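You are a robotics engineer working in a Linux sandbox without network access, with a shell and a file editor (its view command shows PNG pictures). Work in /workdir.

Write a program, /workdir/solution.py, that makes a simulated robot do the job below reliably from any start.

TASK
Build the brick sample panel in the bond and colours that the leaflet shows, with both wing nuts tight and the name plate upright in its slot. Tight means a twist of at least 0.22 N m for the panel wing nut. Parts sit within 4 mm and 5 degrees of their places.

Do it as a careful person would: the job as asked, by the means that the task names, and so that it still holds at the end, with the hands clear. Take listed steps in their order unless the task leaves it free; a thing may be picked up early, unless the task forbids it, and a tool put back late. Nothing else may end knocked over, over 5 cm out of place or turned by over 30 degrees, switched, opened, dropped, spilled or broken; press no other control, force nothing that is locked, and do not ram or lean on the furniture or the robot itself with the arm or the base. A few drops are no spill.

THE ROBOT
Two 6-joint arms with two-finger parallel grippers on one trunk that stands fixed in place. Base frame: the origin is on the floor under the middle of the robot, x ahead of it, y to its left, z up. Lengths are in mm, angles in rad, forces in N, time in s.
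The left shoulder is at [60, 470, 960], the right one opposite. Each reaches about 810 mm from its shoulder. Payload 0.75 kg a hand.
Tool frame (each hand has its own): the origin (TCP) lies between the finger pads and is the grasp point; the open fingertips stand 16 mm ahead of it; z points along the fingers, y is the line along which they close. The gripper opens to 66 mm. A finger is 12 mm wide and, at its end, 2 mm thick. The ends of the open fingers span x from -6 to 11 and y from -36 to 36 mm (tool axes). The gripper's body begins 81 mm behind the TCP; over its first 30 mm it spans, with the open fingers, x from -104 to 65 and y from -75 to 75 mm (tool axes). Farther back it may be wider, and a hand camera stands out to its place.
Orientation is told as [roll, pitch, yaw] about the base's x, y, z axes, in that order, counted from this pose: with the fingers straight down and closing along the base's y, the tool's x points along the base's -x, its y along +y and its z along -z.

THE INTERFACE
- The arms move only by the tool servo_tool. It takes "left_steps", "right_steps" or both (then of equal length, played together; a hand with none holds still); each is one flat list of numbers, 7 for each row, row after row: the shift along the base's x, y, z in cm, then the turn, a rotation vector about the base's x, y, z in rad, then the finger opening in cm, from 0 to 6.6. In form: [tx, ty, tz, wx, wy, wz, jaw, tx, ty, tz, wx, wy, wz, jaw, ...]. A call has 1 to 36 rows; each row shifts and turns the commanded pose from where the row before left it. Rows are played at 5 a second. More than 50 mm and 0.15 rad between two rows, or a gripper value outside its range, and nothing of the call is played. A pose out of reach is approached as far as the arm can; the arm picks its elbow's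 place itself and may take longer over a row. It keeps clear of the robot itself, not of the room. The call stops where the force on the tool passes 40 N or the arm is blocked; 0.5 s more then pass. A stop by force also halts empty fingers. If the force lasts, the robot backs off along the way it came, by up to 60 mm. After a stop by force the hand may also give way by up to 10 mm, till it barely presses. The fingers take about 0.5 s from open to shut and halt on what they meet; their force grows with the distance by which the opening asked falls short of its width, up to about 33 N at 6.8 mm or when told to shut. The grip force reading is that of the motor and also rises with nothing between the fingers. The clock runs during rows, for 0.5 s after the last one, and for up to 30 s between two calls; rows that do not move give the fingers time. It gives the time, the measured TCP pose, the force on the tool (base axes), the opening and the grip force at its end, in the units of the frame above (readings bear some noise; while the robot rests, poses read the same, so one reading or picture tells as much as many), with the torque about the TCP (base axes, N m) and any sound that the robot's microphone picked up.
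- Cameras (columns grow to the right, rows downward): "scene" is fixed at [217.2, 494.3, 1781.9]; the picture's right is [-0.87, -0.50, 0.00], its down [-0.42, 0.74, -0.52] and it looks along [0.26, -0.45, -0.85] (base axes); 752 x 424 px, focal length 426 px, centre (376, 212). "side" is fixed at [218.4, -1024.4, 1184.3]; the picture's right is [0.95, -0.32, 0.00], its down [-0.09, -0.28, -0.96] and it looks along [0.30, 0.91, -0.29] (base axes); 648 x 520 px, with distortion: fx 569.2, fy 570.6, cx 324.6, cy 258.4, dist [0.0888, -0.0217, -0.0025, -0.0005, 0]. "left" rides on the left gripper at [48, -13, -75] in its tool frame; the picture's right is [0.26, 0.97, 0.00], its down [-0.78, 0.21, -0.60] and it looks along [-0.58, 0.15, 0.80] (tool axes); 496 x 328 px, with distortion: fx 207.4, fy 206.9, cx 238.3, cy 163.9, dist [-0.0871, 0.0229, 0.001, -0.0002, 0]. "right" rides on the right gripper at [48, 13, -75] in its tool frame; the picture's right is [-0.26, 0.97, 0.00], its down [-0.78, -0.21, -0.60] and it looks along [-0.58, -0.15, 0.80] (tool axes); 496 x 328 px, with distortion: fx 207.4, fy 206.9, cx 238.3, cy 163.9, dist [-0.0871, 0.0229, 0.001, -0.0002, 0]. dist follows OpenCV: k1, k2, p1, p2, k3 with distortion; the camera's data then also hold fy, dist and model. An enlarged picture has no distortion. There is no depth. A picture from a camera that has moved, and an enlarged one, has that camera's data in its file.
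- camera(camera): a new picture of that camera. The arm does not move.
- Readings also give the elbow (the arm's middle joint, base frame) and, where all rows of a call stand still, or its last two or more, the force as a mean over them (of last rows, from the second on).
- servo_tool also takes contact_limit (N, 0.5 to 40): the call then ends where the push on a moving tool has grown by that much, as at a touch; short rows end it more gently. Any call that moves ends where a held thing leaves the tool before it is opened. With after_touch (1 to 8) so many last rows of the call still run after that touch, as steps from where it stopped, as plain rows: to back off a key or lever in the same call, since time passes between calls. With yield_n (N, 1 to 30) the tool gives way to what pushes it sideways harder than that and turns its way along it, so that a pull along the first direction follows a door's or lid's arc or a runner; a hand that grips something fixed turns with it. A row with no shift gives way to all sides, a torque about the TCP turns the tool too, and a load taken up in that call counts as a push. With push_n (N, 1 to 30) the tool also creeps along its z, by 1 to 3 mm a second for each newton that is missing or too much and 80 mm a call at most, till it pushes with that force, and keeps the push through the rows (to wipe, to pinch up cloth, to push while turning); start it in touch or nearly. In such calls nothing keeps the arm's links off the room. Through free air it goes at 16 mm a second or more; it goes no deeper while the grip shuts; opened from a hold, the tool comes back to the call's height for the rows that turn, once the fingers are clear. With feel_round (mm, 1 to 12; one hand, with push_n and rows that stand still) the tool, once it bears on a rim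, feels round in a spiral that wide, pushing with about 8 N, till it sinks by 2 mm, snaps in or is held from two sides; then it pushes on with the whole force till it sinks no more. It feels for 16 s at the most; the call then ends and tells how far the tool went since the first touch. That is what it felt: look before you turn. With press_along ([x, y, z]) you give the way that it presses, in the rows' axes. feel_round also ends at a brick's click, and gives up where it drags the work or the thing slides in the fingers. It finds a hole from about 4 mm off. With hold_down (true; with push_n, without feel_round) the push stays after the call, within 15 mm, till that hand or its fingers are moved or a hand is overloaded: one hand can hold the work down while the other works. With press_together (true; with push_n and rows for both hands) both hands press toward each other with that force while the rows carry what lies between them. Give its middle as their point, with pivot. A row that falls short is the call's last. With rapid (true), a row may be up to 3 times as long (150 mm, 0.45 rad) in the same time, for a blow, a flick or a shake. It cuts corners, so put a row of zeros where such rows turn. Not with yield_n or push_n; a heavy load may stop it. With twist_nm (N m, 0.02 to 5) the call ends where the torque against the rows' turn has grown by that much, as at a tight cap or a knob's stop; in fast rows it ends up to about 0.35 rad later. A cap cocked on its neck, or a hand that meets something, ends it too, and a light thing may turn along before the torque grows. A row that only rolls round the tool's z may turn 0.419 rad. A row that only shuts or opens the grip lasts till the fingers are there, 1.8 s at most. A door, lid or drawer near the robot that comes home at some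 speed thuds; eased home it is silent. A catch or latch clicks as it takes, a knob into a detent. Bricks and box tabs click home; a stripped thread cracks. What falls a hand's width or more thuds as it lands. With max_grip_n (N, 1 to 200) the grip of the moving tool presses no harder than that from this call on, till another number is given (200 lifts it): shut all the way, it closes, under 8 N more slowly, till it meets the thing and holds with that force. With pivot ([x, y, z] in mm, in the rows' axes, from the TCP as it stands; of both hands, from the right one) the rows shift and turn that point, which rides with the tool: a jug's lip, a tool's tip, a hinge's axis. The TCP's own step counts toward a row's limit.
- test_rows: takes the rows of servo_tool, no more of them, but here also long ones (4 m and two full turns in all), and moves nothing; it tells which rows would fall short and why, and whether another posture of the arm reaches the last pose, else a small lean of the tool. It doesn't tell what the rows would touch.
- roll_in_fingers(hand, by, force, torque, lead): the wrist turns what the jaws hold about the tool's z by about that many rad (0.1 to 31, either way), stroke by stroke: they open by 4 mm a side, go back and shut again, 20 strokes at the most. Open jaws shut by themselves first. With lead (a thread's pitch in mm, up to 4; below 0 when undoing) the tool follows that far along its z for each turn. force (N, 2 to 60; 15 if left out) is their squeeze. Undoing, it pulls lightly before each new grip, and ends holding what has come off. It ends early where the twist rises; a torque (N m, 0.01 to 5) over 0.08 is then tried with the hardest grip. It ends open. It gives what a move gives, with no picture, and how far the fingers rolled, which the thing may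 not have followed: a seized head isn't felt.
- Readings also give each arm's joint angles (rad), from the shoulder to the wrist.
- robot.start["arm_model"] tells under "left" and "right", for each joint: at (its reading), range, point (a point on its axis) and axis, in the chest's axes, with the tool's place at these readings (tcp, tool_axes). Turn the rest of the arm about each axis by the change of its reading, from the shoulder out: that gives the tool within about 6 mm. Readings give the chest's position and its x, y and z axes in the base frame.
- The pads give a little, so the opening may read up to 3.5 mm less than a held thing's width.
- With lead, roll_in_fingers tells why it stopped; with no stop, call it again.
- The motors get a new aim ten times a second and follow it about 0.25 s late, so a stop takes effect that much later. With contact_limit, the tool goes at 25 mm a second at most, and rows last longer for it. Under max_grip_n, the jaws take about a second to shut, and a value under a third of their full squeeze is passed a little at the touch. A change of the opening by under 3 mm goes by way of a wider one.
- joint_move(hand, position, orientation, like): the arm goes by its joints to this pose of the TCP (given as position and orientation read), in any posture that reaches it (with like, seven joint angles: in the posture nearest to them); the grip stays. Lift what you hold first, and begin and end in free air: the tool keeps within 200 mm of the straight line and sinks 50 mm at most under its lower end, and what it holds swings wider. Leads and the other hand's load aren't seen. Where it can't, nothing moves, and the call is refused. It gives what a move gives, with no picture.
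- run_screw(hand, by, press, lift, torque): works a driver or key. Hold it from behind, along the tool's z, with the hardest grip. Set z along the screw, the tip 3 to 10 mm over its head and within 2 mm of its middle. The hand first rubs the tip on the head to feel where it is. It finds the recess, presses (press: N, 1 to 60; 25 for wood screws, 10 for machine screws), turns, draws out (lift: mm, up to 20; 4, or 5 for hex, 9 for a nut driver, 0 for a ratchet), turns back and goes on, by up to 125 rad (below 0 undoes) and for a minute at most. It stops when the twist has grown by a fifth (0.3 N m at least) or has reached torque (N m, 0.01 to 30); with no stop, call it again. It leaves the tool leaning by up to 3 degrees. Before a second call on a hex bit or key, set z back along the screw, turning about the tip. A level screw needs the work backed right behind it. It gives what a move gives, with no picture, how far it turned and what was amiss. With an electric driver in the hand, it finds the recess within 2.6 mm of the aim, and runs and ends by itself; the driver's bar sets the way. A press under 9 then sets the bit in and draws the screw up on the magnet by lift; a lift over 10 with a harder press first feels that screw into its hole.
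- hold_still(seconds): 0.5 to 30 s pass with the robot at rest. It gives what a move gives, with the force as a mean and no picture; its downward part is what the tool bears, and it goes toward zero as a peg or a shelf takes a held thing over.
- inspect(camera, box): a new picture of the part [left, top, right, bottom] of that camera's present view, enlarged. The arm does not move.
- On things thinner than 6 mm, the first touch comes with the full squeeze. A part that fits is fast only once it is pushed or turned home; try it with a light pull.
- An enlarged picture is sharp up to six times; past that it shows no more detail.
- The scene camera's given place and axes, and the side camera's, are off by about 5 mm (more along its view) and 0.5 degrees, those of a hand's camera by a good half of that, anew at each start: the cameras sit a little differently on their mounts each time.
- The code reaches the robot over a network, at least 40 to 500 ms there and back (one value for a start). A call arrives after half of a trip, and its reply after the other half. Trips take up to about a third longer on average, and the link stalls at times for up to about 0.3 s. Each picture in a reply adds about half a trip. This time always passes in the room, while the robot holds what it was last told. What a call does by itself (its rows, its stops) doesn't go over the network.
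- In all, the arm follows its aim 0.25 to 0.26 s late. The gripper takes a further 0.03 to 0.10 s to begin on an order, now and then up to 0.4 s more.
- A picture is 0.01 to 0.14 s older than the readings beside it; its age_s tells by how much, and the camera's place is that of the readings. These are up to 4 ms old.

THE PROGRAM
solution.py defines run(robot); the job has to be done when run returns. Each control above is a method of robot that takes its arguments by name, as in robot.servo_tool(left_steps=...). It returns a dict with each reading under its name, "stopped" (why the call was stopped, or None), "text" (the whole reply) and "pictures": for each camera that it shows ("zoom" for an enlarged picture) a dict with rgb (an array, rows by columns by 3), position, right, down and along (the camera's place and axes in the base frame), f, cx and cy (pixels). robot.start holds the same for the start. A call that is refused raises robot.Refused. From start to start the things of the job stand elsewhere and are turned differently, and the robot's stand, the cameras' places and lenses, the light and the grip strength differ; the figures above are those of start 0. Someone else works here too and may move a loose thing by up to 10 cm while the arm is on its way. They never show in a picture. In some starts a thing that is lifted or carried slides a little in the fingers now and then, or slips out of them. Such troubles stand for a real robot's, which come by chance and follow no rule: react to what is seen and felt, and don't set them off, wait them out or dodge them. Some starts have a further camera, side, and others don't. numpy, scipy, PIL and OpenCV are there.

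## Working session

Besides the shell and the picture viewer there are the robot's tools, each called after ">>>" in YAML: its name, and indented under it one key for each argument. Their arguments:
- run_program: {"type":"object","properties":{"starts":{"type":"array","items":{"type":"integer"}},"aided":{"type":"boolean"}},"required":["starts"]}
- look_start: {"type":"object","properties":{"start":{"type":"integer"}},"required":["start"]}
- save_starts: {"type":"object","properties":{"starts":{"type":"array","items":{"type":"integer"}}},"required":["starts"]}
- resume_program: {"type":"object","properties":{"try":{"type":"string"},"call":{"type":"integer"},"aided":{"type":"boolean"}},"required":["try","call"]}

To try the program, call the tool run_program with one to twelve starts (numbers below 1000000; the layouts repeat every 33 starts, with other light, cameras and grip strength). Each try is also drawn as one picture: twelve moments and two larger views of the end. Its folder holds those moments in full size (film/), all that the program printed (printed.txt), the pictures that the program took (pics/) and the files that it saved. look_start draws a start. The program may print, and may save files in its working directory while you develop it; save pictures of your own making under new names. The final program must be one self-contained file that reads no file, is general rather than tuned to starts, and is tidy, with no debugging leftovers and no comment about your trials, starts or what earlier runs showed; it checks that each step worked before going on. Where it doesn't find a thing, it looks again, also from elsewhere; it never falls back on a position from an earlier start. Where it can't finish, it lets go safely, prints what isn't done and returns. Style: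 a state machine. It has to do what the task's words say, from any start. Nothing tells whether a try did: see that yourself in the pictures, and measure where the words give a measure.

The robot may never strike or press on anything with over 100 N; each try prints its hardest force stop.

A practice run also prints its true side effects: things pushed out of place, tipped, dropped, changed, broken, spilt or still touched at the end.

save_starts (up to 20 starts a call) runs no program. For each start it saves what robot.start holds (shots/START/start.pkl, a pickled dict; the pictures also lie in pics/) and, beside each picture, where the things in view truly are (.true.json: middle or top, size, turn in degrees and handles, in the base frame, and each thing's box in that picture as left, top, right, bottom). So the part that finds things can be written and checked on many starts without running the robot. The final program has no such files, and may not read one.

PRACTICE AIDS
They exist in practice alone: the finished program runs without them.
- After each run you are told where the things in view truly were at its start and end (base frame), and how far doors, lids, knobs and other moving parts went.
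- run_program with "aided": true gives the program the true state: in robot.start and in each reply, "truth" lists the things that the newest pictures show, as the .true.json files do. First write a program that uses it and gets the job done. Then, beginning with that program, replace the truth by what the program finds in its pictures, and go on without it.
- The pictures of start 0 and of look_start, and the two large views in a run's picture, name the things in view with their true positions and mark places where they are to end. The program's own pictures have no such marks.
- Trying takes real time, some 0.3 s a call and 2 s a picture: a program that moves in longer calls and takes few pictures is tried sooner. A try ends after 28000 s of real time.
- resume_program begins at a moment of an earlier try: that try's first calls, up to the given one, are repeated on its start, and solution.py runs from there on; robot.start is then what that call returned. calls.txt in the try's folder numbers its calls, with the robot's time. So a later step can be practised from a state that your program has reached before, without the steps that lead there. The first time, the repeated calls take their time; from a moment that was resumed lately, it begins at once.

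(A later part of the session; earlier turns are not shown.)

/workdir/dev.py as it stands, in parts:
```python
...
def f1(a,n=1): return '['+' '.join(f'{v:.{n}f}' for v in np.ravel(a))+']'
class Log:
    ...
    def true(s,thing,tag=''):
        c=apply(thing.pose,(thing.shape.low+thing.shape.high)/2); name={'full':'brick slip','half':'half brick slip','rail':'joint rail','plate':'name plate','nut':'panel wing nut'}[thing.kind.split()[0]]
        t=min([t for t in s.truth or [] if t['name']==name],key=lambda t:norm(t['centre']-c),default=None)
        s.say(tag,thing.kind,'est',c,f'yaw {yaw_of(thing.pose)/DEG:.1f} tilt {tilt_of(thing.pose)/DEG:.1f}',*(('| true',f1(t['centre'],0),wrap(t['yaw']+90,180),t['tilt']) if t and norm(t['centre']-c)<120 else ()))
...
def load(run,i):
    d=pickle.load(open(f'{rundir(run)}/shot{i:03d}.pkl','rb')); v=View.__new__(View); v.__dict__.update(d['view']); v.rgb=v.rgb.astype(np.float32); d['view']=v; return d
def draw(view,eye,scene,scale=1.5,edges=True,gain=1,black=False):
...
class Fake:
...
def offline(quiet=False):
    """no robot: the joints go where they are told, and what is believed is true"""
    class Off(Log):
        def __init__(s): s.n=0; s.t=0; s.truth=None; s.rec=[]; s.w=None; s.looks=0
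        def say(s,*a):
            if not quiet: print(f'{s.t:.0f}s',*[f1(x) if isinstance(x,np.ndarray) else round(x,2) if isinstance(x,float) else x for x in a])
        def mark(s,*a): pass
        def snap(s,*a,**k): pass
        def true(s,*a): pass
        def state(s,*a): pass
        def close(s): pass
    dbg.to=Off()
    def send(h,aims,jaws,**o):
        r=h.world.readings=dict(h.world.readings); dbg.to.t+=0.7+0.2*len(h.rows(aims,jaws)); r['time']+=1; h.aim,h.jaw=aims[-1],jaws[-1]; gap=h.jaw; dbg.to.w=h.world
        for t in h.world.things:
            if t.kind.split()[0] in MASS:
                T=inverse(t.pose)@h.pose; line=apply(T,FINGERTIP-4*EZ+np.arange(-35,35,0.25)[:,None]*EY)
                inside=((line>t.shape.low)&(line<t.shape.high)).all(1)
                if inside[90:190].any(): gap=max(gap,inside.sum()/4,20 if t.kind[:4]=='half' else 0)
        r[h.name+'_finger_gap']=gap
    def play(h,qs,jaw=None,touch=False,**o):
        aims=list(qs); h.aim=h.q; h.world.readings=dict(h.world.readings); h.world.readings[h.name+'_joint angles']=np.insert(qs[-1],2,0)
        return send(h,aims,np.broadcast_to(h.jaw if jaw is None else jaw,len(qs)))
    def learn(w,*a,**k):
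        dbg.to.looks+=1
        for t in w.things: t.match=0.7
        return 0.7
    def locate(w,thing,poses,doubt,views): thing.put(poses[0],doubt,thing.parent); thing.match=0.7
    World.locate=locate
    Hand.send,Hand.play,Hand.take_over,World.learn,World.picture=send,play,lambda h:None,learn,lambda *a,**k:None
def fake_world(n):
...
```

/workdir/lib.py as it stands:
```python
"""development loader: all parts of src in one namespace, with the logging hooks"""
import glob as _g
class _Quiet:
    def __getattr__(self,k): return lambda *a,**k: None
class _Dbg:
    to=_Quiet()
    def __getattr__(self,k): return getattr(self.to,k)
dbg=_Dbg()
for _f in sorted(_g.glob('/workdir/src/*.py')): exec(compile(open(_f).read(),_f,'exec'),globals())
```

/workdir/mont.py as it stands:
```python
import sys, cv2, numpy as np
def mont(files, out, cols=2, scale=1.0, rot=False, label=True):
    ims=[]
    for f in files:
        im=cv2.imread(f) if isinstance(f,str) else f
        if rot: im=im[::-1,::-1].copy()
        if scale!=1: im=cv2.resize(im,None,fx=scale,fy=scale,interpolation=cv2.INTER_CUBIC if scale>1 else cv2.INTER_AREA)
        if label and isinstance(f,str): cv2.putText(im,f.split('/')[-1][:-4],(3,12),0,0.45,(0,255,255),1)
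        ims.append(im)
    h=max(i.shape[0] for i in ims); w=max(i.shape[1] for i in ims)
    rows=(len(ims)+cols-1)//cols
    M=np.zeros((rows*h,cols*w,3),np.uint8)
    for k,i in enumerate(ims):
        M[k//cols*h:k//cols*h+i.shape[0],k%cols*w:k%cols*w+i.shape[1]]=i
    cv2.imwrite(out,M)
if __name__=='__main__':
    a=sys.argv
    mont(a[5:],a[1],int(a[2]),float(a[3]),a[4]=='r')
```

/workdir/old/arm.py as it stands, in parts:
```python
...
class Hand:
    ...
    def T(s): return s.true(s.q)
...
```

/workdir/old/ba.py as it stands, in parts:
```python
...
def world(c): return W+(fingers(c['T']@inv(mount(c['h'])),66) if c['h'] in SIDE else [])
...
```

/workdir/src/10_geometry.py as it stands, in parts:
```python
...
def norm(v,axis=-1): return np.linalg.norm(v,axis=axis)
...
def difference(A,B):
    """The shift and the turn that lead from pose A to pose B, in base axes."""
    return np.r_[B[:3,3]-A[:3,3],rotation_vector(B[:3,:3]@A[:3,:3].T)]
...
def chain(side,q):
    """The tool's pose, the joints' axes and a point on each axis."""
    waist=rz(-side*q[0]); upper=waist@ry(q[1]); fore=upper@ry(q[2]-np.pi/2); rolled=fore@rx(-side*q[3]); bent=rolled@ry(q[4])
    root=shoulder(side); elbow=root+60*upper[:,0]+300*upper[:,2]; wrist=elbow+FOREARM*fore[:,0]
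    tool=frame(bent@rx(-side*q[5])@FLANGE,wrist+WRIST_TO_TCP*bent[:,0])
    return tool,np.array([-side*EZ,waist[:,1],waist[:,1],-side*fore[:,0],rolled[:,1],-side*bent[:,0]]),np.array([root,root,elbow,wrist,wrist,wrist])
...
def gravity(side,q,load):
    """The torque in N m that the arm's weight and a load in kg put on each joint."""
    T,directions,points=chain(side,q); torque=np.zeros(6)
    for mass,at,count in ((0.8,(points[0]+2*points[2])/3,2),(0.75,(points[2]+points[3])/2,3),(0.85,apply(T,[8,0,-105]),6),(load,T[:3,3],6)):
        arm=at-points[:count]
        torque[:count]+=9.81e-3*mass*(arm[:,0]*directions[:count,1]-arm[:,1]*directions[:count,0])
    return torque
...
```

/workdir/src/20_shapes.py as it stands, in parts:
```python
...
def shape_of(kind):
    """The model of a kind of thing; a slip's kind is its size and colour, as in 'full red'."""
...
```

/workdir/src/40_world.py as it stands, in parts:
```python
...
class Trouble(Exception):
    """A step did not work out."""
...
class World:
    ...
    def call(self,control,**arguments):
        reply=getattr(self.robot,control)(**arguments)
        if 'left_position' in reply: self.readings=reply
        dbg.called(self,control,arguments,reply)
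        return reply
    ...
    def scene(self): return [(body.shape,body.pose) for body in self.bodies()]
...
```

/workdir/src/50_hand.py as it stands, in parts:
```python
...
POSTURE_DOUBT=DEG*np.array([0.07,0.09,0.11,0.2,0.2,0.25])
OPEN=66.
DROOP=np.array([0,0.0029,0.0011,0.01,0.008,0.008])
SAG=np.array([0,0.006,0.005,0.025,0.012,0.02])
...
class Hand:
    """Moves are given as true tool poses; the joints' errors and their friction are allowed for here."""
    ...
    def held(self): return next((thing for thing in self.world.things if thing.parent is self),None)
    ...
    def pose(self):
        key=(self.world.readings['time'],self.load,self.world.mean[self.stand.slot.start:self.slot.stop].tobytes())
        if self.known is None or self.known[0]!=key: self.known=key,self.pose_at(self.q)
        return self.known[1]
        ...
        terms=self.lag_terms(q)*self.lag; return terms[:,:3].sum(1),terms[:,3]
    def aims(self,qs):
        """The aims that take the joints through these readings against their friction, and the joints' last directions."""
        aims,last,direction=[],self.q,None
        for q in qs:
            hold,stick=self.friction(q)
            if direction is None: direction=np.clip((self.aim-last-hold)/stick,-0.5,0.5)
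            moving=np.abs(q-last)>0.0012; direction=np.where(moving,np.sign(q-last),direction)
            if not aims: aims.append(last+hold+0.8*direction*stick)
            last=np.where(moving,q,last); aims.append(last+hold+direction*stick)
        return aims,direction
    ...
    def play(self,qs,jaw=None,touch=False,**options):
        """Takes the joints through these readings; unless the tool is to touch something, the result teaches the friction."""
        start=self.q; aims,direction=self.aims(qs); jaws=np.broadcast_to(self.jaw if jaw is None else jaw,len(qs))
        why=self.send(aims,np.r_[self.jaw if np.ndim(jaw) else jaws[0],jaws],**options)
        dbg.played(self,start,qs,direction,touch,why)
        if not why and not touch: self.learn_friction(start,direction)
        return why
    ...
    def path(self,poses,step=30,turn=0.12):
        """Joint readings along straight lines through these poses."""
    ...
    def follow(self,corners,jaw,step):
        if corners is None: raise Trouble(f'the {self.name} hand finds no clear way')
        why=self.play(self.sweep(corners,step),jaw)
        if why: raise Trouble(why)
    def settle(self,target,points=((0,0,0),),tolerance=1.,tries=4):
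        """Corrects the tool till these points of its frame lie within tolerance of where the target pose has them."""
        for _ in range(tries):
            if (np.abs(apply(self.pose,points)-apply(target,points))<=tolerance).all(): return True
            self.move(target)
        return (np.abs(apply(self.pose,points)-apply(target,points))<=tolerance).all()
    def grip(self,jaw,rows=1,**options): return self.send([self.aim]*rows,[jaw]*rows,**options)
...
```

```bash
cd /workdir; ./lg "look|time:" 1 200
```

```text
/workdir/runs/043_start14
#2 3s left lean inf
#2 3s right lean 12.0
#2 3s pick full brown right [420.1 -372.0 740.0] z [0.0 0.2 -1.0] skew 0.0
#4 8s seen full brown est [420.4 -372.0 768.5] yaw -1.2 tilt 0.0 | true [420 -372 768] -1.0 0
#9 13s miss [0.3 -0.7 -0.2]
#10 14s shut right [420.8 -379.1 797.1] q [0.15 0.39 2.02 0.27 0.74 1.54] F [1.1 0.2 5.5] M [-0.28 0.17 0.05] gap 19.9 33.1
#11 16s lean [16.0 18.0 4.0]
#13 21s arrived [604.1 -123.3 886.2] aim [608.3 -124.6 899.4] aim-q [-0.005 -0.017 -0.006 -0.000 -0.003 0.001] q [0.572 0.953 0.000 0.651 -0.016 1.201 2.126] F [-3.2 -0.1 -3.2]
#14 22s    wait [604.0 -123.3 884.9] aim [608.3 -124.6 899.4] aim-q [-0.005 -0.019 -0.006 -0.000 -0.003 0.003] q [0.572 0.955 0.000 0.651 -0.016 1.201 2.124] F [-6.0 -2.9 -4.4]
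#15 23s    wait [604.0 -123.3 884.9] aim [608.3 -124.6 899.4] aim-q [-0.005 -0.019 -0.006 -0.000 -0.003 0.003] q [0.572 0.955 0.000 0.651 -0.016 1.201 2.124] F [-5.2 -1.7 -4.0]
#16 24s moved 1 [603.6 -122.7 889.9] aim [610.6 -123.3 941.2] aim-q [-0.007 -0.074 -0.009 0.002 -0.003 0.002] q [0.572 0.956 0.000 0.632 -0.012 1.220 2.119] F [10.7 7.0 -6.3]
#17 25s    wait [603.7 -122.6 890.5] aim [610.6 -123.3 941.2] aim-q [-0.007 -0.073 -0.009 0.002 -0.003 -0.001] q [0.572 0.955 0.000 0.632 -0.012 1.220 2.122] F [10.6 7.4 -6.7]
#18 26s    wait [603.7 -122.6 890.5] aim [610.6 -123.3 941.2] aim-q [-0.007 -0.073 -0.009 0.002 -0.003 -0.003] q [0.572 0.955 0.000 0.632 -0.012 1.220 2.124] F [10.0 7.6 -6.8]
#19 27s    wait [603.8 -122.6 891.8] aim [610.6 -123.3 941.2] aim-q [-0.007 -0.071 -0.009 0.002 -0.003 -0.003] q [0.572 0.953 0.000 0.632 -0.012 1.220 2.124] F [10.0 6.5 -6.3]
#20 28s    wait [603.8 -122.6 891.8] aim [610.6 -123.3 941.2] aim-q [-0.007 -0.071 -0.009 0.002 -0.003 -0.003] q [0.572 0.953 0.000 0.632 -0.012 1.220 2.124] F [9.7 6.6 -6.9]
#21 30s moved 1 [602.5 -122.6 891.2] aim [608.3 -125.8 939.0] aim-q [-0.007 -0.071 -0.007 -0.006 0.007 0.007] q [0.571 0.949 0.000 0.641 -0.005 1.218 2.115] F [16.9 11.9 -5.3]
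#22 31s    wait [602.6 -123.0 890.9] aim [608.3 -125.8 939.0] aim-q [-0.007 -0.071 -0.008 -0.004 0.007 0.005] q [0.571 0.949 0.000 0.642 -0.007 1.218 2.117] F [13.2 9.6 -6.4]
#23 32s    wait [602.2 -123.2 890.2] aim [608.3 -125.8 939.0] aim-q [-0.007 -0.071 -0.010 -0.004 0.007 0.005] q [0.571 0.949 0.000 0.644 -0.007 1.218 2.117] F [13.4 9.6 -5.9]
#24 33s    wait [601.2 -123.2 891.1] aim [608.3 -125.8 939.0] aim-q [-0.008 -0.070 -0.008 -0.004 -0.000 0.007] q [0.572 0.948 0.000 0.642 -0.007 1.225 2.115] F [7.2 5.7 -7.9]
#25 34s    wait [601.3 -123.1 891.4] aim [608.3 -125.8 939.0] aim-q [-0.008 -0.070 -0.007 -0.004 -0.000 0.005] q [0.572 0.948 0.000 0.641 -0.007 1.225 2.117] F [7.1 5.6 -7.7]
#27 36s arrived [605.1 -123.4 891.0] aim [610.8 -125.0 934.1] aim-q [-0.005 -0.075 0.019 -0.007 -0.021 0.008] q [0.569 0.958 0.000 0.625 -0.009 1.222 2.121] F [13.8 8.6 -4.1]
#28 37s    wait [605.3 -123.5 891.7] aim [610.8 -125.0 934.1] aim-q [-0.005 -0.073 0.017 -0.006 -0.019 0.008] q [0.569 0.956 0.000 0.627 -0.010 1.220 2.121] F [12.7 8.7 -4.3]
#29 38s    wait [605.6 -123.3 891.9] aim [610.8 -125.0 934.1] aim-q [-0.005 -0.073 0.017 -0.006 -0.017 0.008] q [0.569 0.956 0.000 0.627 -0.010 1.218 2.121] F [12.8 8.2 -3.8]
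#30 39s moved 1 [604.5 -122.5 889.9] aim [610.2 -125.1 936.4] aim-q [-0.006 -0.077 0.012 -0.006 -0.010 0.005] q [0.571 0.955 0.000 0.635 -0.010 1.213 2.121] F [15.8 11.4 -5.4]
#31 40s    wait [604.3 -122.6 890.5] aim [610.2 -125.1 936.4] aim-q [-0.006 -0.075 0.010 -0.006 -0.010 0.005] q [0.571 0.953 0.000 0.637 -0.010 1.213 2.121] F [15.1 10.5 -5.6]
#32 42s    wait [604.3 -122.6 890.5] aim [610.2 -125.1 936.4] aim-q [-0.006 -0.075 0.010 -0.006 -0.010 0.005] q [0.571 0.953 0.000 0.637 -0.010 1.213 2.121] F [14.6 10.7 -4.6]
#33 43s    wait [604.1 -122.7 891.0] aim [610.2 -125.1 936.4] aim-q [-0.006 -0.073 0.008 -0.006 -0.010 0.005] q [0.571 0.951 0.000 0.639 -0.010 1.213 2.121] F [13.9 9.9 -5.2]
#34 44s    wait [604.1 -122.7 891.0] aim [610.2 -125.1 936.4] aim-q [-0.006 -0.073 0.008 -0.006 -0.010 0.005] q [0.571 0.951 0.000 0.639 -0.010 1.213 2.121] F [12.3 9.6 -5.2]
#35 45s moved 1 [602.3 -123.6 888.9] aim [610.6 -126.4 935.5] aim-q [-0.009 -0.061 -0.019 -0.004 0.005 0.009] q [0.572 0.951 0.000 0.644 -0.012 1.218 2.117] F [3.7 4.0 -7.2]
#36 46s    wait [602.4 -123.5 890.8] aim [610.6 -126.4 935.5] aim-q [-0.009 -0.059 -0.017 -0.004 0.003 0.007] q [0.572 0.949 0.000 0.642 -0.012 1.220 2.119] F [1.8 3.1 -7.4]
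#37 47s    wait [602.4 -123.5 890.8] aim [610.6 -126.4 935.5] aim-q [-0.009 -0.059 -0.017 -0.004 0.003 0.005] q [0.572 0.949 0.000 0.642 -0.012 1.220 2.121] F [2.8 3.7 -7.5]
#38 48s    wait [602.6 -123.3 891.8] aim [610.6 -126.4 935.5] aim-q [-0.009 -0.058 -0.016 -0.004 0.003 0.004] q [0.572 0.948 0.000 0.641 -0.012 1.220 2.122] F [3.1 3.1 -7.3]
#39 49s    wait [602.6 -123.3 891.8] aim [610.6 -126.4 935.5] aim-q [-0.009 -0.058 -0.016 -0.004 0.003 0.004] q [0.572 0.948 0.000 0.641 -0.012 1.220 2.122] F [3.5 4.4 -7.3]
#41 52s arrived [603.3 -123.0 886.2] aim [609.0 -127.4 899.0] aim-q [-0.008 -0.022 0.005 -0.008 -0.010 0.006] q [0.571 0.956 0.000 0.644 -0.009 1.210 2.124] F [-4.7 -1.4 -3.0]
#42 53s    wait [602.8 -122.8 883.6] aim [609.0 -127.4 899.0] aim-q [-0.009 -0.026 0.005 -0.007 -0.010 0.004] q [0.572 0.960 0.000 0.644 -0.010 1.210 2.126] F [-6.4 -2.6 -4.4]
#43 54s    wait [602.8 -122.8 883.6] aim [609.0 -127.4 899.0] aim-q [-0.009 -0.026 0.005 -0.007 -0.010 0.004] q [0.572 0.960 0.000 0.644 -0.010 1.210 2.126] F [-6.6 -2.5 -4.1]
#44 55s moved 4 [600.5 -122.7 883.0] aim [609.0 -128.8 935.2] aim-q [-0.013 -0.083 0.005 -0.007 -0.003 0.007] q [0.574 0.960 0.000 0.644 -0.010 1.220 2.117] F [14.7 12.0 -7.3]
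#45 56s    wait [600.3 -122.8 884.1] aim [609.0 -128.8 935.2] aim-q [-0.013 -0.081 0.005 -0.007 -0.005 0.007] q [0.574 0.958 0.000 0.644 -0.010 1.222 2.117] F [13.5 10.9 -7.8]
#46 57s    wait [600.3 -122.8 884.1] aim [609.0 -128.8 935.2] aim-q [-0.013 -0.081 0.005 -0.007 -0.005 0.005] q [0.574 0.958 0.000 0.644 -0.010 1.222 2.119] F [14.3 10.8 -8.1]
#47 58s    wait [600.1 -123.0 884.7] aim [609.0 -128.8 935.2] aim-q [-0.013 -0.079 0.003 -0.007 -0.005 0.005] q [0.574 0.956 0.000 0.646 -0.010 1.222 2.119] F [12.8 10.0 -7.1]
#48 59s    wait [600.1 -123.0 884.7] aim [609.0 -128.8 935.2] aim-q [-0.013 -0.079 0.003 -0.007 -0.005 0.003] q [0.574 0.956 0.000 0.646 -0.010 1.222 2.121] F [13.1 10.5 -7.1]
#49 61s moved 4 [601.1 -122.8 888.9] aim [611.5 -127.2 945.6] aim-q [-0.013 -0.079 -0.015 -0.005 -0.002 -0.004] q [0.574 0.955 0.000 0.635 -0.012 1.229 2.128] F [16.6 12.7 -6.1]
#50 62s    wait [601.1 -122.8 888.9] aim [611.5 -127.2 945.6] aim-q [-0.013 -0.079 -0.015 -0.005 -0.002 -0.004] q [0.574 0.955 0.000 0.635 -0.012 1.229 2.128] F [13.3 11.0 -8.1]
#51 63s    wait [601.1 -122.8 888.9] aim [611.5 -127.2 945.6] aim-q [-0.013 -0.079 -0.015 -0.005 -0.002 -0.004] q [0.574 0.955 0.000 0.635 -0.012 1.229 2.128] F [13.5 9.8 -7.4]
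#52 64s    wait [601.2 -122.7 890.2] aim [611.5 -127.2 945.6] aim-q [-0.013 -0.077 -0.015 -0.005 -0.002 -0.004] q [0.574 0.953 0.000 0.635 -0.012 1.229 2.128] F [13.0 10.5 -8.1]
#53 65s    wait [601.2 -122.7 890.2] aim [611.5 -127.2 945.6] aim-q [-0.013 -0.077 -0.015 -0.005 -0.002 -0.004] q [0.574 0.953 0.000 0.635 -0.012 1.229 2.128] F [13.2 9.8 -7.4]
```

```bash
cd /workdir; cat > t5.py <<'E'
from dev import *
for run,ks in (('042_start6',range(25,31)),('042_start17',range(13,19)),('042_start14',range(30,35)),('042_start4',range(26,30)),('042_start12',range(25,29)),('042_start5',range(15,19))):
    R=pickle.load(open(f'runs/{run}/rec.pkl','rb')); print(run); prev=None
    for k in ks:
        r=R[k]; s=SIDE[r['h']]; T,ax,pt=chain(s,r['q']); tau=np.array([a@(np.cross((T[:3,3]-p)/1000,r['F'])+r['M']) for a,p in zip(ax,pt)])
        step=difference(chain(s,prev)[0],chain(s,r['aim'])[0]) if prev is not None else np.zeros(6); prev=r['aim']
        print(k,r['h'],r['n'],'dq',f1(r['q']-r['start'],3),'aim-q',f1(r['aim']-r['q'],3),'tau',f1(tau-(gravity(s,r['q'],r['load'])-gravity(s,r['q'],0)),1),'aimq',f1(r['aim'][1:3],3),'step',f1(step[:3],0),f1(step[3:],3))
E
python3 t5.py
```

```text
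042_start6
25 right 12 dq [0.403 0.819 -1.447 -0.213 0.331 0.521] aim-q [-0.001 -0.022 -0.011 0.002 -0.004 -0.004] tau [0.8 0.0 0.2 0.2 0.3 0.0] aimq [0.992 0.553] step [0 0 0] [0.000 0.000 0.000]
26 right 1 dq [0.008 -0.002 0.092 -0.016 -0.071 0.004] aim-q [-0.001 -0.105 -0.001 -0.001 -0.006 -0.000] tau [-0.1 -0.1 -4.3 0.0 -4.9 0.0] aimq [0.907 0.655] step [-1 1 23] [0.016 -0.056 -0.002]
27 right 1 dq [-0.003 0.000 -0.035 0.007 0.030 0.000] aim-q [-0.004 -0.114 0.016 -0.003 -0.023 -0.001] tau [0.1 1.9 -1.5 0.1 -2.9 -0.1] aimq [0.898 0.637] step [3 -2 11] [0.012 -0.009 -0.005]
28 right 5 dq [-0.003 -0.001 0.081 0.009 -0.086 -0.012] aim-q [-0.008 -0.036 -0.009 -0.003 -0.001 0.001] tau [0.0 -0.7 -1.5 -0.0 -1.2 -0.0] aimq [0.975 0.693] step [-2 -5 -67] [-0.032 0.061 0.000]
29 right 2 dq [-0.007 0.033 -0.011 0.012 -0.033 -0.004] aim-q [-0.007 -0.020 -0.010 0.002 -0.008 -0.004] tau [0.2 -0.0 0.7 0.0 0.8 0.0] aimq [1.024 0.681] step [5 1 -24] [0.013 0.004 -0.002]
30 right 6 dq [0.003 -0.007 0.049 -0.003 -0.042 0.002] aim-q [-0.003 -0.062 -0.017 0.001 0.001 0.003] tau [-0.5 0.4 -2.2 -0.1 -2.5 0.0] aimq [0.975 0.723] step [-0 5 19] [0.020 -0.034 -0.003]
042_start17
13 left 12 dq [0.396 0.920 -1.572 -0.475 0.042 0.520] aim-q [0.005 -0.026 -0.011 0.005 -0.017 -0.000] tau [-0.0 0.1 1.5 -0.0 1.4 0.0] aimq [1.023 0.628] step [0 0 0] [0.000 0.000 0.000]
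14 left 1 dq [0.005 0.010 -0.012 0.011 0.014 0.005] aim-q [0.005 -0.097 -0.007 0.003 -0.002 0.006] tau [-0.8 1.9 -2.0 -0.2 -3.0 -0.0] aimq [0.962 0.620] step [-4 -4 45] [-0.036 -0.024 -0.005]
15 left 1 dq [0.000 0.004 0.022 -0.002 0.012 0.002] aim-q [-0.000 -0.111 -0.003 -0.006 -0.010 0.005] tau [-1.5 1.9 -2.6 -0.2 -3.6 0.0] aimq [0.952 0.646] step [-1 6 -6] [0.020 0.013 0.005]
16 left 3 dq [0.000 0.040 0.040 0.033 -0.120 -0.044] aim-q [-0.000 -0.020 0.003 0.008 -0.019 -0.006] tau [0.4 -0.2 0.0 -0.0 0.2 -0.1] aimq [1.083 0.692] step [2 -1 -96] [0.021 0.038 0.005]
17 left 8 dq [-0.007 -0.003 0.070 0.016 -0.060 -0.028] aim-q [0.004 -0.082 -0.006 0.002 -0.003 -0.000] tau [-1.4 0.1 -2.2 -0.1 -2.0 -0.0] aimq [1.018 0.753] step [2 2 27] [-0.020 -0.046 0.003]
18 left 2 dq [0.002 -0.004 0.005 -0.004 -0.003 0.002] aim-q [0.003 -0.085 0.003 0.007 -0.006 -0.004] tau [-1.1 -0.5 -3.1 0.1 -2.4 0.0] aimq [1.011 0.767] step [-1 0 -0] [0.000 0.000 0.000]
042_start14
30 right 11 dq [0.416 0.813 -1.447 -0.220 0.345 0.505] aim-q [0.001 -0.029 0.002 0.001 -0.017 -0.000] tau [0.1 1.7 2.5 -0.0 2.2 -0.0] aimq [1.004 0.529] step [0 0 0] [0.000 0.000 0.000]
31 right 1 dq [0.010 -0.012 0.110 -0.025 -0.092 0.017] aim-q [0.001 -0.102 -0.009 -0.006 -0.006 0.007] tau [-0.0 -0.6 -4.9 0.0 -5.3 0.0] aimq [0.919 0.628] step [2 2 24] [0.016 -0.069 -0.013]
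32 right 1 dq [0.000 -0.002 0.005 -0.001 -0.004 0.000] aim-q [-0.004 -0.108 -0.038 -0.006 0.010 0.007] tau [0.2 0.2 -5.0 0.1 -5.9 0.0] aimq [0.911 0.604] step [4 -2 13] [0.010 -0.017 -0.006]
33 right 6 dq [-0.005 -0.003 0.044 0.010 -0.057 -0.005] aim-q [-0.006 -0.029 -0.027 0.001 0.010 0.000] tau [0.9 -1.2 -2.1 0.2 -1.7 -0.1] aimq [0.987 0.659] step [-3 -4 -66] [-0.028 0.069 0.004]
34 right 2 dq [-0.009 0.035 -0.018 0.014 -0.023 -0.007] aim-q [-0.003 -0.018 -0.019 0.003 -0.007 -0.001] tau [0.5 1.1 2.2 0.1 1.9 0.0] aimq [1.033 0.649] step [5 2 -23] [0.014 0.002 -0.000]
042_start4
26 right 12 dq [0.536 0.666 -1.220 -0.191 0.093 0.550] aim-q [0.000 -0.013 -0.031 -0.003 0.002 0.003] tau [0.6 1.5 2.4 -0.0 2.0 0.0] aimq [0.985 0.596] step [0 0 0] [0.000 0.000 0.000]
27 right 1 dq [0.000 0.002 0.007 0.007 -0.011 -0.007] aim-q [-0.003 -0.069 0.003 0.005 -0.015 -0.004] tau [-0.6 -0.3 -2.4 -0.0 -2.6 0.0] aimq [0.931 0.637] step [1 0 23] [0.026 -0.036 0.002]
28 right 1 dq [-0.004 -0.002 0.007 0.000 -0.010 -0.007] aim-q [0.001 -0.070 0.003 -0.005 -0.009 0.002] tau [0.2 -0.8 -2.9 0.3 -2.9 0.0] aimq [0.928 0.644] step [0 -2 -1] [-0.010 -0.004 -0.000]
29 right 4 dq [0.004 0.039 0.036 0.011 -0.037 -0.009] aim-q [-0.009 -0.023 -0.008 0.008 -0.010 -0.008] tau [0.9 0.8 1.9 0.1 1.8 0.0] aimq [1.014 0.669] step [-3 -2 -63] [-0.013 0.070 -0.001]
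042_start12
25 right 12 dq [0.465 0.796 -1.426 -0.213 0.313 0.558] aim-q [0.000 -0.011 -0.033 -0.001 0.003 -0.003] tau [0.7 1.1 2.4 0.2 2.3 -0.0] aimq [0.979 0.553] step [0 0 0] [0.000 0.000 0.000]
26 right 1 dq [0.010 0.003 0.081 -0.025 -0.081 0.005] aim-q [0.001 -0.095 -0.008 -0.002 -0.001 0.003] tau [-0.3 -0.6 -4.3 -0.0 -4.5 0.0] aimq [0.898 0.659] step [-0 2 19] [0.013 -0.062 -0.004]
27 right 1 dq [0.000 0.000 0.005 0.009 0.009 -0.001] aim-q [-0.005 -0.103 -0.018 -0.001 0.006 0.004] tau [0.4 1.7 -2.3 0.1 -3.5 -0.1] aimq [0.890 0.654] step [-1 -2 6] [0.007 0.007 -0.005]
28 right 6 dq [-0.007 -0.002 0.035 0.011 -0.052 -0.007] aim-q [-0.005 -0.021 -0.010 -0.002 -0.004 -0.001] tau [0.4 -1.2 -1.1 0.1 -0.5 -0.0] aimq [0.970 0.697] step [0 -4 -64] [-0.027 0.054 0.000]
042_start5
15 left 12 dq [0.365 0.957 -1.627 -0.296 0.333 0.479] aim-q [-0.001 -0.030 0.002 0.009 -0.009 -0.007] tau [-0.2 -1.7 -1.3 0.0 -0.5 0.0] aimq [0.939 0.677] step [0 0 0] [0.000 0.000 0.000]
16 left 1 dq [0.000 0.001 0.042 0.005 -0.028 -0.007] aim-q [-0.004 -0.096 0.006 0.004 -0.009 -0.001] tau [-0.7 0.9 -2.9 -0.1 -3.5 -0.0] aimq [0.874 0.723] step [1 2 28] [-0.023 -0.040 0.008]
17 left 1 dq [0.000 0.000 0.009 -0.005 0.013 0.007] aim-q [-0.005 -0.105 -0.002 0.002 -0.006 -0.002] tau [-1.3 0.8 -3.3 -0.2 -3.9 0.0] aimq [0.865 0.724] step [-1 3 4] [0.008 0.005 0.002]
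18 left 3 dq [-0.002 0.028 0.080 0.015 -0.147 -0.034] aim-q [-0.003 -0.020 -0.004 0.011 -0.008 -0.003] tau [-0.3 -1.4 -0.9 -0.0 -0.3 0.0] aimq [0.978 0.802] step [1 -1 -92] [0.017 0.037 0.005]
```

```bash
cd /workdir; cat > t5.py <<'E'
from dev import *
rows=[]
for run in sorted(glob.glob('runs/0[34]*')):
    if not os.path.exists(run+'/rec.pkl'): continue
    for k,r in enumerate(pickle.load(open(run+'/rec.pkl','rb'))):
        if 'load' in r and r['d'][1]==-1 and not r['why']:
            s=SIDE[r['h']]; g=gravity(s,r['q'],r['load']); rows.append((g[1],g[2],r['load'],r['aim'][1]-r['q'][1],r['q'][1]-r['goal'][1],r['q'][1]-r['start'][1],r['touch'],r['n'],run[5:],k))
rows.sort(reverse=True)
for r in rows:
    if r[0]>9.2 and not r[6]: print('g %.1f ge %.1f load %.2f aim-q %.3f miss %.3f moved %.3f'%r[:6],*r[7:])
E
python3 t5.py | head -90
```

```text
g 13.2 ge 5.9 load 0.42 aim-q -0.068 miss 0.003 moved 0.000 1 042_start4 14
g 13.2 ge 5.9 load 0.42 aim-q -0.097 miss 0.024 moved 0.010 1 042_start17 14
g 13.2 ge 5.8 load 0.42 aim-q -0.073 miss 0.007 moved -0.002 1 037_start0 7
g 13.2 ge 5.8 load 0.42 aim-q -0.088 miss 0.023 moved -0.002 1 042_start1 15
g 13.1 ge 5.8 load 0.42 aim-q -0.111 miss 0.028 moved 0.004 1 042_start17 15
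g 13.1 ge 5.8 load 0.42 aim-q -0.097 miss 0.023 moved 0.000 1 042_start1 16
g 12.9 ge 6.0 load 0.42 aim-q -0.065 miss 0.007 moved 0.000 1 041_start0 2
g 12.9 ge 6.0 load 0.42 aim-q -0.068 miss 0.007 moved 0.000 1 041_start0 3
g 12.9 ge 5.8 load 0.42 aim-q -0.074 miss 0.005 moved 0.000 1 030_start0 21
g 12.8 ge 6.0 load 0.42 aim-q -0.087 miss 0.027 moved -0.002 1 039_start0 61
g 12.8 ge 6.0 load 0.42 aim-q -0.092 miss 0.027 moved 0.000 1 039_start0 62
g 12.6 ge 5.5 load 0.42 aim-q -0.070 miss 0.002 moved -0.002 1 042_start4 28
g 12.6 ge 5.5 load 0.42 aim-q -0.069 miss 0.004 moved 0.002 1 042_start4 27
g 12.6 ge 5.5 load 0.42 aim-q -0.072 miss 0.007 moved -0.002 1 042_start1 33
g 12.6 ge 5.5 load 0.42 aim-q -0.075 miss 0.005 moved -0.002 1 042_start1 34
g 12.6 ge 5.5 load 0.42 aim-q -0.070 miss 0.007 moved 0.004 1 042_start17 31
g 12.6 ge 5.5 load 0.42 aim-q -0.073 miss 0.005 moved -0.002 1 042_start17 32
g 12.6 ge 5.5 load 0.42 aim-q -0.086 miss 0.009 moved -0.002 1 042_start14 16
g 12.5 ge 5.5 load 0.42 aim-q -0.075 miss 0.003 moved -0.002 1 042_start12 14
g 12.5 ge 5.5 load 0.42 aim-q -0.090 miss 0.018 moved 0.002 1 037_start0 21
g 12.5 ge 5.5 load 0.42 aim-q -0.080 miss 0.011 moved 0.000 1 042_start14 15
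g 12.5 ge 5.4 load 0.42 aim-q -0.080 miss 0.006 moved -0.006 1 042_start9 29
g 12.5 ge 5.4 load 0.42 aim-q -0.077 miss 0.012 moved 0.007 1 042_start9 28
g 12.5 ge 5.5 load 0.42 aim-q -0.077 miss 0.009 moved -0.011 1 042_start6 13
g 12.5 ge 5.5 load 0.42 aim-q -0.096 miss 0.024 moved 0.001 1 042_start5 16
g 12.5 ge 5.5 load 0.42 aim-q -0.074 miss 0.009 moved 0.001 1 042_start9 16
g 12.5 ge 5.5 load 0.42 aim-q -0.079 miss 0.016 moved -0.005 1 037_start0 20
g 12.5 ge 5.4 load 0.42 aim-q -0.114 miss 0.040 moved 0.000 1 042_start6 27
g 12.5 ge 5.5 load 0.42 aim-q -0.083 miss 0.008 moved -0.001 1 042_start6 14
g 12.5 ge 5.3 load 0.42 aim-q -0.102 miss 0.030 moved -0.012 1 042_start14 31
g 12.5 ge 5.4 load 0.42 aim-q -0.109 miss 0.041 moved -0.005 1 042_start11 30
g 12.5 ge 5.3 load 0.42 aim-q -0.108 miss 0.028 moved -0.002 1 042_start14 32
g 12.5 ge 5.3 load 0.42 aim-q -0.105 miss 0.040 moved -0.002 1 042_start6 26
g 12.5 ge 5.4 load 0.42 aim-q -0.115 miss 0.039 moved -0.002 1 042_start11 31
g 12.5 ge 5.4 load 0.42 aim-q -0.105 miss 0.024 moved 0.000 1 042_start5 17
g 12.5 ge 5.4 load 0.42 aim-q -0.095 miss 0.032 moved 0.003 1 042_start12 26
g 12.5 ge 5.3 load 0.42 aim-q -0.103 miss 0.032 moved 0.000 1 042_start12 27
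g 12.4 ge 5.4 load 0.42 aim-q -0.075 miss 0.003 moved -0.016 2 043_start14 11
g 12.4 ge 5.4 load 0.42 aim-q -0.077 miss 0.004 moved -0.001 1 043_start14 12
g 12.4 ge 5.4 load 0.42 aim-q -0.074 miss 0.005 moved 0.001 1 043_start14 8
g 12.4 ge 5.4 load 0.42 aim-q -0.071 miss -0.001 moved -0.004 1 043_start14 9
g 11.4 ge 5.3 load 0.25 aim-q -0.058 miss 0.003 moved 0.000 1 039_start0 47
g 11.4 ge 4.9 load 0.21 aim-q -0.028 miss -0.018 moved -0.020 1 032_start0 2
g 11.4 ge 5.4 load 0.25 aim-q -0.048 miss -0.011 moved -0.012 1 039_start0 45
g 11.3 ge 4.9 load 0.21 aim-q -0.052 miss -0.003 moved -0.012 1 037_start0 64
g 11.0 ge 4.5 load 0.21 aim-q -0.125 miss 0.068 moved -0.208 3 039_start0 4
g 10.9 ge 4.6 load 0.25 aim-q -0.048 miss -0.006 moved -0.131 4 039_start0 29
g 10.8 ge 4.7 load 0.21 aim-q -0.053 miss 0.005 moved 0.002 1 039_start0 17
g 10.8 ge 4.7 load 0.21 aim-q -0.052 miss 0.002 moved -0.003 1 039_start0 18
g 10.5 ge 4.8 load 0.25 aim-q -0.056 miss 0.007 moved -0.167 5 039_start0 31
g 10.4 ge 4.2 load 0.21 aim-q -0.038 miss -0.014 moved -0.090 4 039_start0 14
g 10.4 ge 4.8 load 0.25 aim-q -0.044 miss -0.008 moved -0.042 5 037_start0 35
g 10.1 ge 4.3 load 0.25 aim-q -0.046 miss -0.009 moved -0.144 4 037_start0 33
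g 9.9 ge 4.2 load 0.00 aim-q -0.052 miss 0.002 moved 0.000 1 041_start0 14
g 9.9 ge 3.9 load 0.00 aim-q -0.053 miss 0.002 moved 0.000 1 038_start0 3
g 9.9 ge 4.0 load 0.00 aim-q -0.048 miss -0.015 moved -0.199 3 042_start17 21
g 9.8 ge 4.0 load 0.00 aim-q -0.050 miss -0.000 moved -0.171 3 042_start4 20
g 9.8 ge 4.0 load 0.00 aim-q -0.047 miss -0.003 moved -0.175 3 037_start0 12
g 9.8 ge 4.0 load 0.00 aim-q -0.049 miss 0.009 moved 0.000 1 034_start0 32
g 9.8 ge 4.1 load 0.00 aim-q -0.039 miss 0.001 moved -0.006 1 034_start0 21
g 9.8 ge 4.0 load 0.00 aim-q -0.048 miss -0.011 moved -0.179 3 042_start1 24
g 9.8 ge 4.1 load 0.00 aim-q -0.041 miss 0.001 moved -0.108 2 034_start0 40
g 9.8 ge 4.1 load 0.00 aim-q -0.037 miss -0.001 moved -0.109 2 034_start0 19
g 9.8 ge 4.1 load 0.00 aim-q -0.044 miss 0.003 moved -0.104 2 034_start0 69
g 9.8 ge 4.1 load 0.00 aim-q -0.038 miss -0.003 moved -0.112 2 034_start0 79
g 9.8 ge 4.1 load 0.00 aim-q -0.040 miss 0.003 moved -0.103 2 034_start0 8
g 9.8 ge 4.1 load 0.00 aim-q -0.039 miss -0.003 moved -0.110 2 034_start0 59
g 9.7 ge 4.1 load 0.00 aim-q -0.035 miss -0.004 moved -0.110 2 034_start0 30
g 9.7 ge 4.0 load 0.00 aim-q -0.050 miss -0.003 moved -0.164 3 030_start0 25
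g 9.7 ge 4.1 load 0.00 aim-q -0.040 miss 0.005 moved -0.098 2 032_start0 6
g 9.7 ge 3.9 load 0.00 aim-q -0.052 miss -0.001 moved -0.129 3 042_start17 39
g 9.7 ge 4.1 load 0.00 aim-q -0.041 miss -0.003 moved -0.107 2 034_start0 49
g 9.7 ge 4.0 load 0.00 aim-q -0.043 miss -0.004 moved -0.160 3 037_start0 83
g 9.7 ge 3.9 load 0.00 aim-q -0.044 miss -0.013 moved -0.143 3 037_start0 26
g 9.6 ge 4.2 load 0.21 aim-q -0.046 miss -0.001 moved -0.101 4 037_start0 61
g 9.6 ge 4.2 load 0.00 aim-q -0.049 miss 0.001 moved -0.174 3 041_start0 25
g 9.6 ge 4.2 load 0.21 aim-q -0.041 miss -0.001 moved -0.106 4 030_start0 6
g 9.6 ge 3.9 load 0.00 aim-q -0.042 miss -0.015 moved -0.128 3 042_start14 38
g 9.6 ge 3.9 load 0.00 aim-q -0.044 miss -0.012 moved -0.124 3 042_start6 34
g 9.6 ge 3.9 load 0.00 aim-q -0.047 miss -0.003 moved -0.129 3 042_start1 40
g 9.6 ge 3.9 load 0.00 aim-q -0.048 miss -0.010 moved -0.123 3 042_start11 38
g 9.6 ge 3.9 load 0.00 aim-q -0.047 miss -0.001 moved -0.112 3 042_start5 37
g 9.6 ge 4.1 load 0.00 aim-q -0.037 miss -0.002 moved -0.145 3 030_start0 13
g 9.6 ge 4.1 load 0.00 aim-q -0.048 miss 0.003 moved -0.139 3 037_start0 69
g 9.6 ge 4.2 load 0.00 aim-q -0.050 miss 0.001 moved -0.165 3 041_start0 11
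g 9.6 ge 3.9 load 0.00 aim-q -0.041 miss -0.008 moved -0.118 3 042_start8 36
g 9.6 ge 4.2 load 0.00 aim-q -0.046 miss -0.007 moved -0.173 3 039_start0 67
g 9.6 ge 3.9 load 0.00 aim-q -0.039 miss -0.020 moved -0.131 3 042_start12 33
g 9.5 ge 3.9 load 0.00 aim-q -0.040 miss -0.015 moved -0.124 3 042_start9 36
g 9.5 ge 3.9 load 0.00 aim-q -0.044 miss -0.007 moved -0.131 3 042_start4 34
```

```bash
cd /workdir; python3 - <<'E'
import re
p='src/50_hand.py'; s=open(p).read()
s=s.replace("OPEN=66.\n","OPEN,SHOULDER_LIFTS=66.,11.9\n")
s=s.replace('''        start=self.q; aims,direction=self.aims(qs); jaws''','''        start=self.q; aims,direction=self.aims(qs if touch else list(self.liftable(qs))); jaws''')
s=s.replace('''    def aims(self,qs):''','''    def liftable(self,qs):
        """Far out with a heavy load the shoulder holds but does not lift; the other joints make up for a little of that."""
        last=self.q
        for q in qs:
            if 0<last[1]-q[1]<0.08 and gravity(self.side,last,self.load)[1]>SHOULDER_LIFTS:
                wanted,q=chain(self.side,q)[0]@self.held.local,np.r_[q[0],last[1],q[2:]]
                for _ in range(3):
                    T,directions,points=chain(self.side,q); T=T@self.held.local
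                    J=np.hstack([np.cross(directions,T[:3,3]-points),120*directions]).T*[1,0,1,1,1,1]
                    q=q+np.linalg.lstsq(J,difference(T,wanted)*np.repeat([1,120],3),rcond=None)[0]
                q[2]=max(q[2],JOINT_LOW[1][2])
            last=q
            yield q
    def aims(self,qs):''')
s=s.replace('''        if why: raise Trouble(why)
    def settle(''','''        if why: raise Trouble(why)
        if self.load>0.1: self.come_to_rest()
    def come_to_rest(self):
        for _ in range(5):
            before=self.pose[:3,3]; self.world.call('hold_still',seconds=0.5)
            if norm(self.pose[:3,3]-before)<1: return
    def settle(''')
open(p,'w').write(s)
p='dev.py'; s=open(p).read()
s=s.replace("Hand.send,Hand.play,","Hand.come_to_rest=lambda h:None\n    Hand.send,Hand.play,")
open(p,'w').write(s)
E
python3 - <<'E'
import json,glob
d=json.load(open(sorted(glob.glob('/workdir/shots/5/pics/*scene.true.json'))[0])); print(d.keys()); print({t['name'] for t in d['things']}); print([t for t in d['things'] if t['name'] in('name plate','panel wing nut')])
from dev import *
from mont import mont
ims=[]
for n in (5,8,11,14,9,6):
    d=pickle.load(open(f'runs/042_start{n}/shot002.pkl','rb')); e=pickle.load(open(f'runs/042_start{n}/shot008.pkl','rb')); c=load(f'042_start{n}',2)
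    im=draw(c['view'],e['eye'],[(shape_of(k),T) for k,T in e['scene']],1,True,1.3,True); ims.append(im)
mont(ims,'v/a.png',3,0.8)
E
```

```text
dict_keys(['time_s', 'things'])
{'joint rail', 'panel wing nut', 'half brick slip', 'name plate', 'brick slip'}
[{'name': 'name plate', 'centre': [640.0, 325.0, 768.0], 'size': [100.0, 4.0, 46.0], 'yaw': -90.0, 'tilt': 0, 'foot_top_z': [745.0, 791.0], 'box': [486, 137, 501, 165]}, {'name': 'panel wing nut', 'centre': [547.0, -470.0, 751.0], 'size': [40.0, 16.0, 23.0], 'yaw': -108.0, 'tilt': 0, 'foot_top_z': [740.0, 763.0], 'box': [318, 354, 334, 368]}]
```

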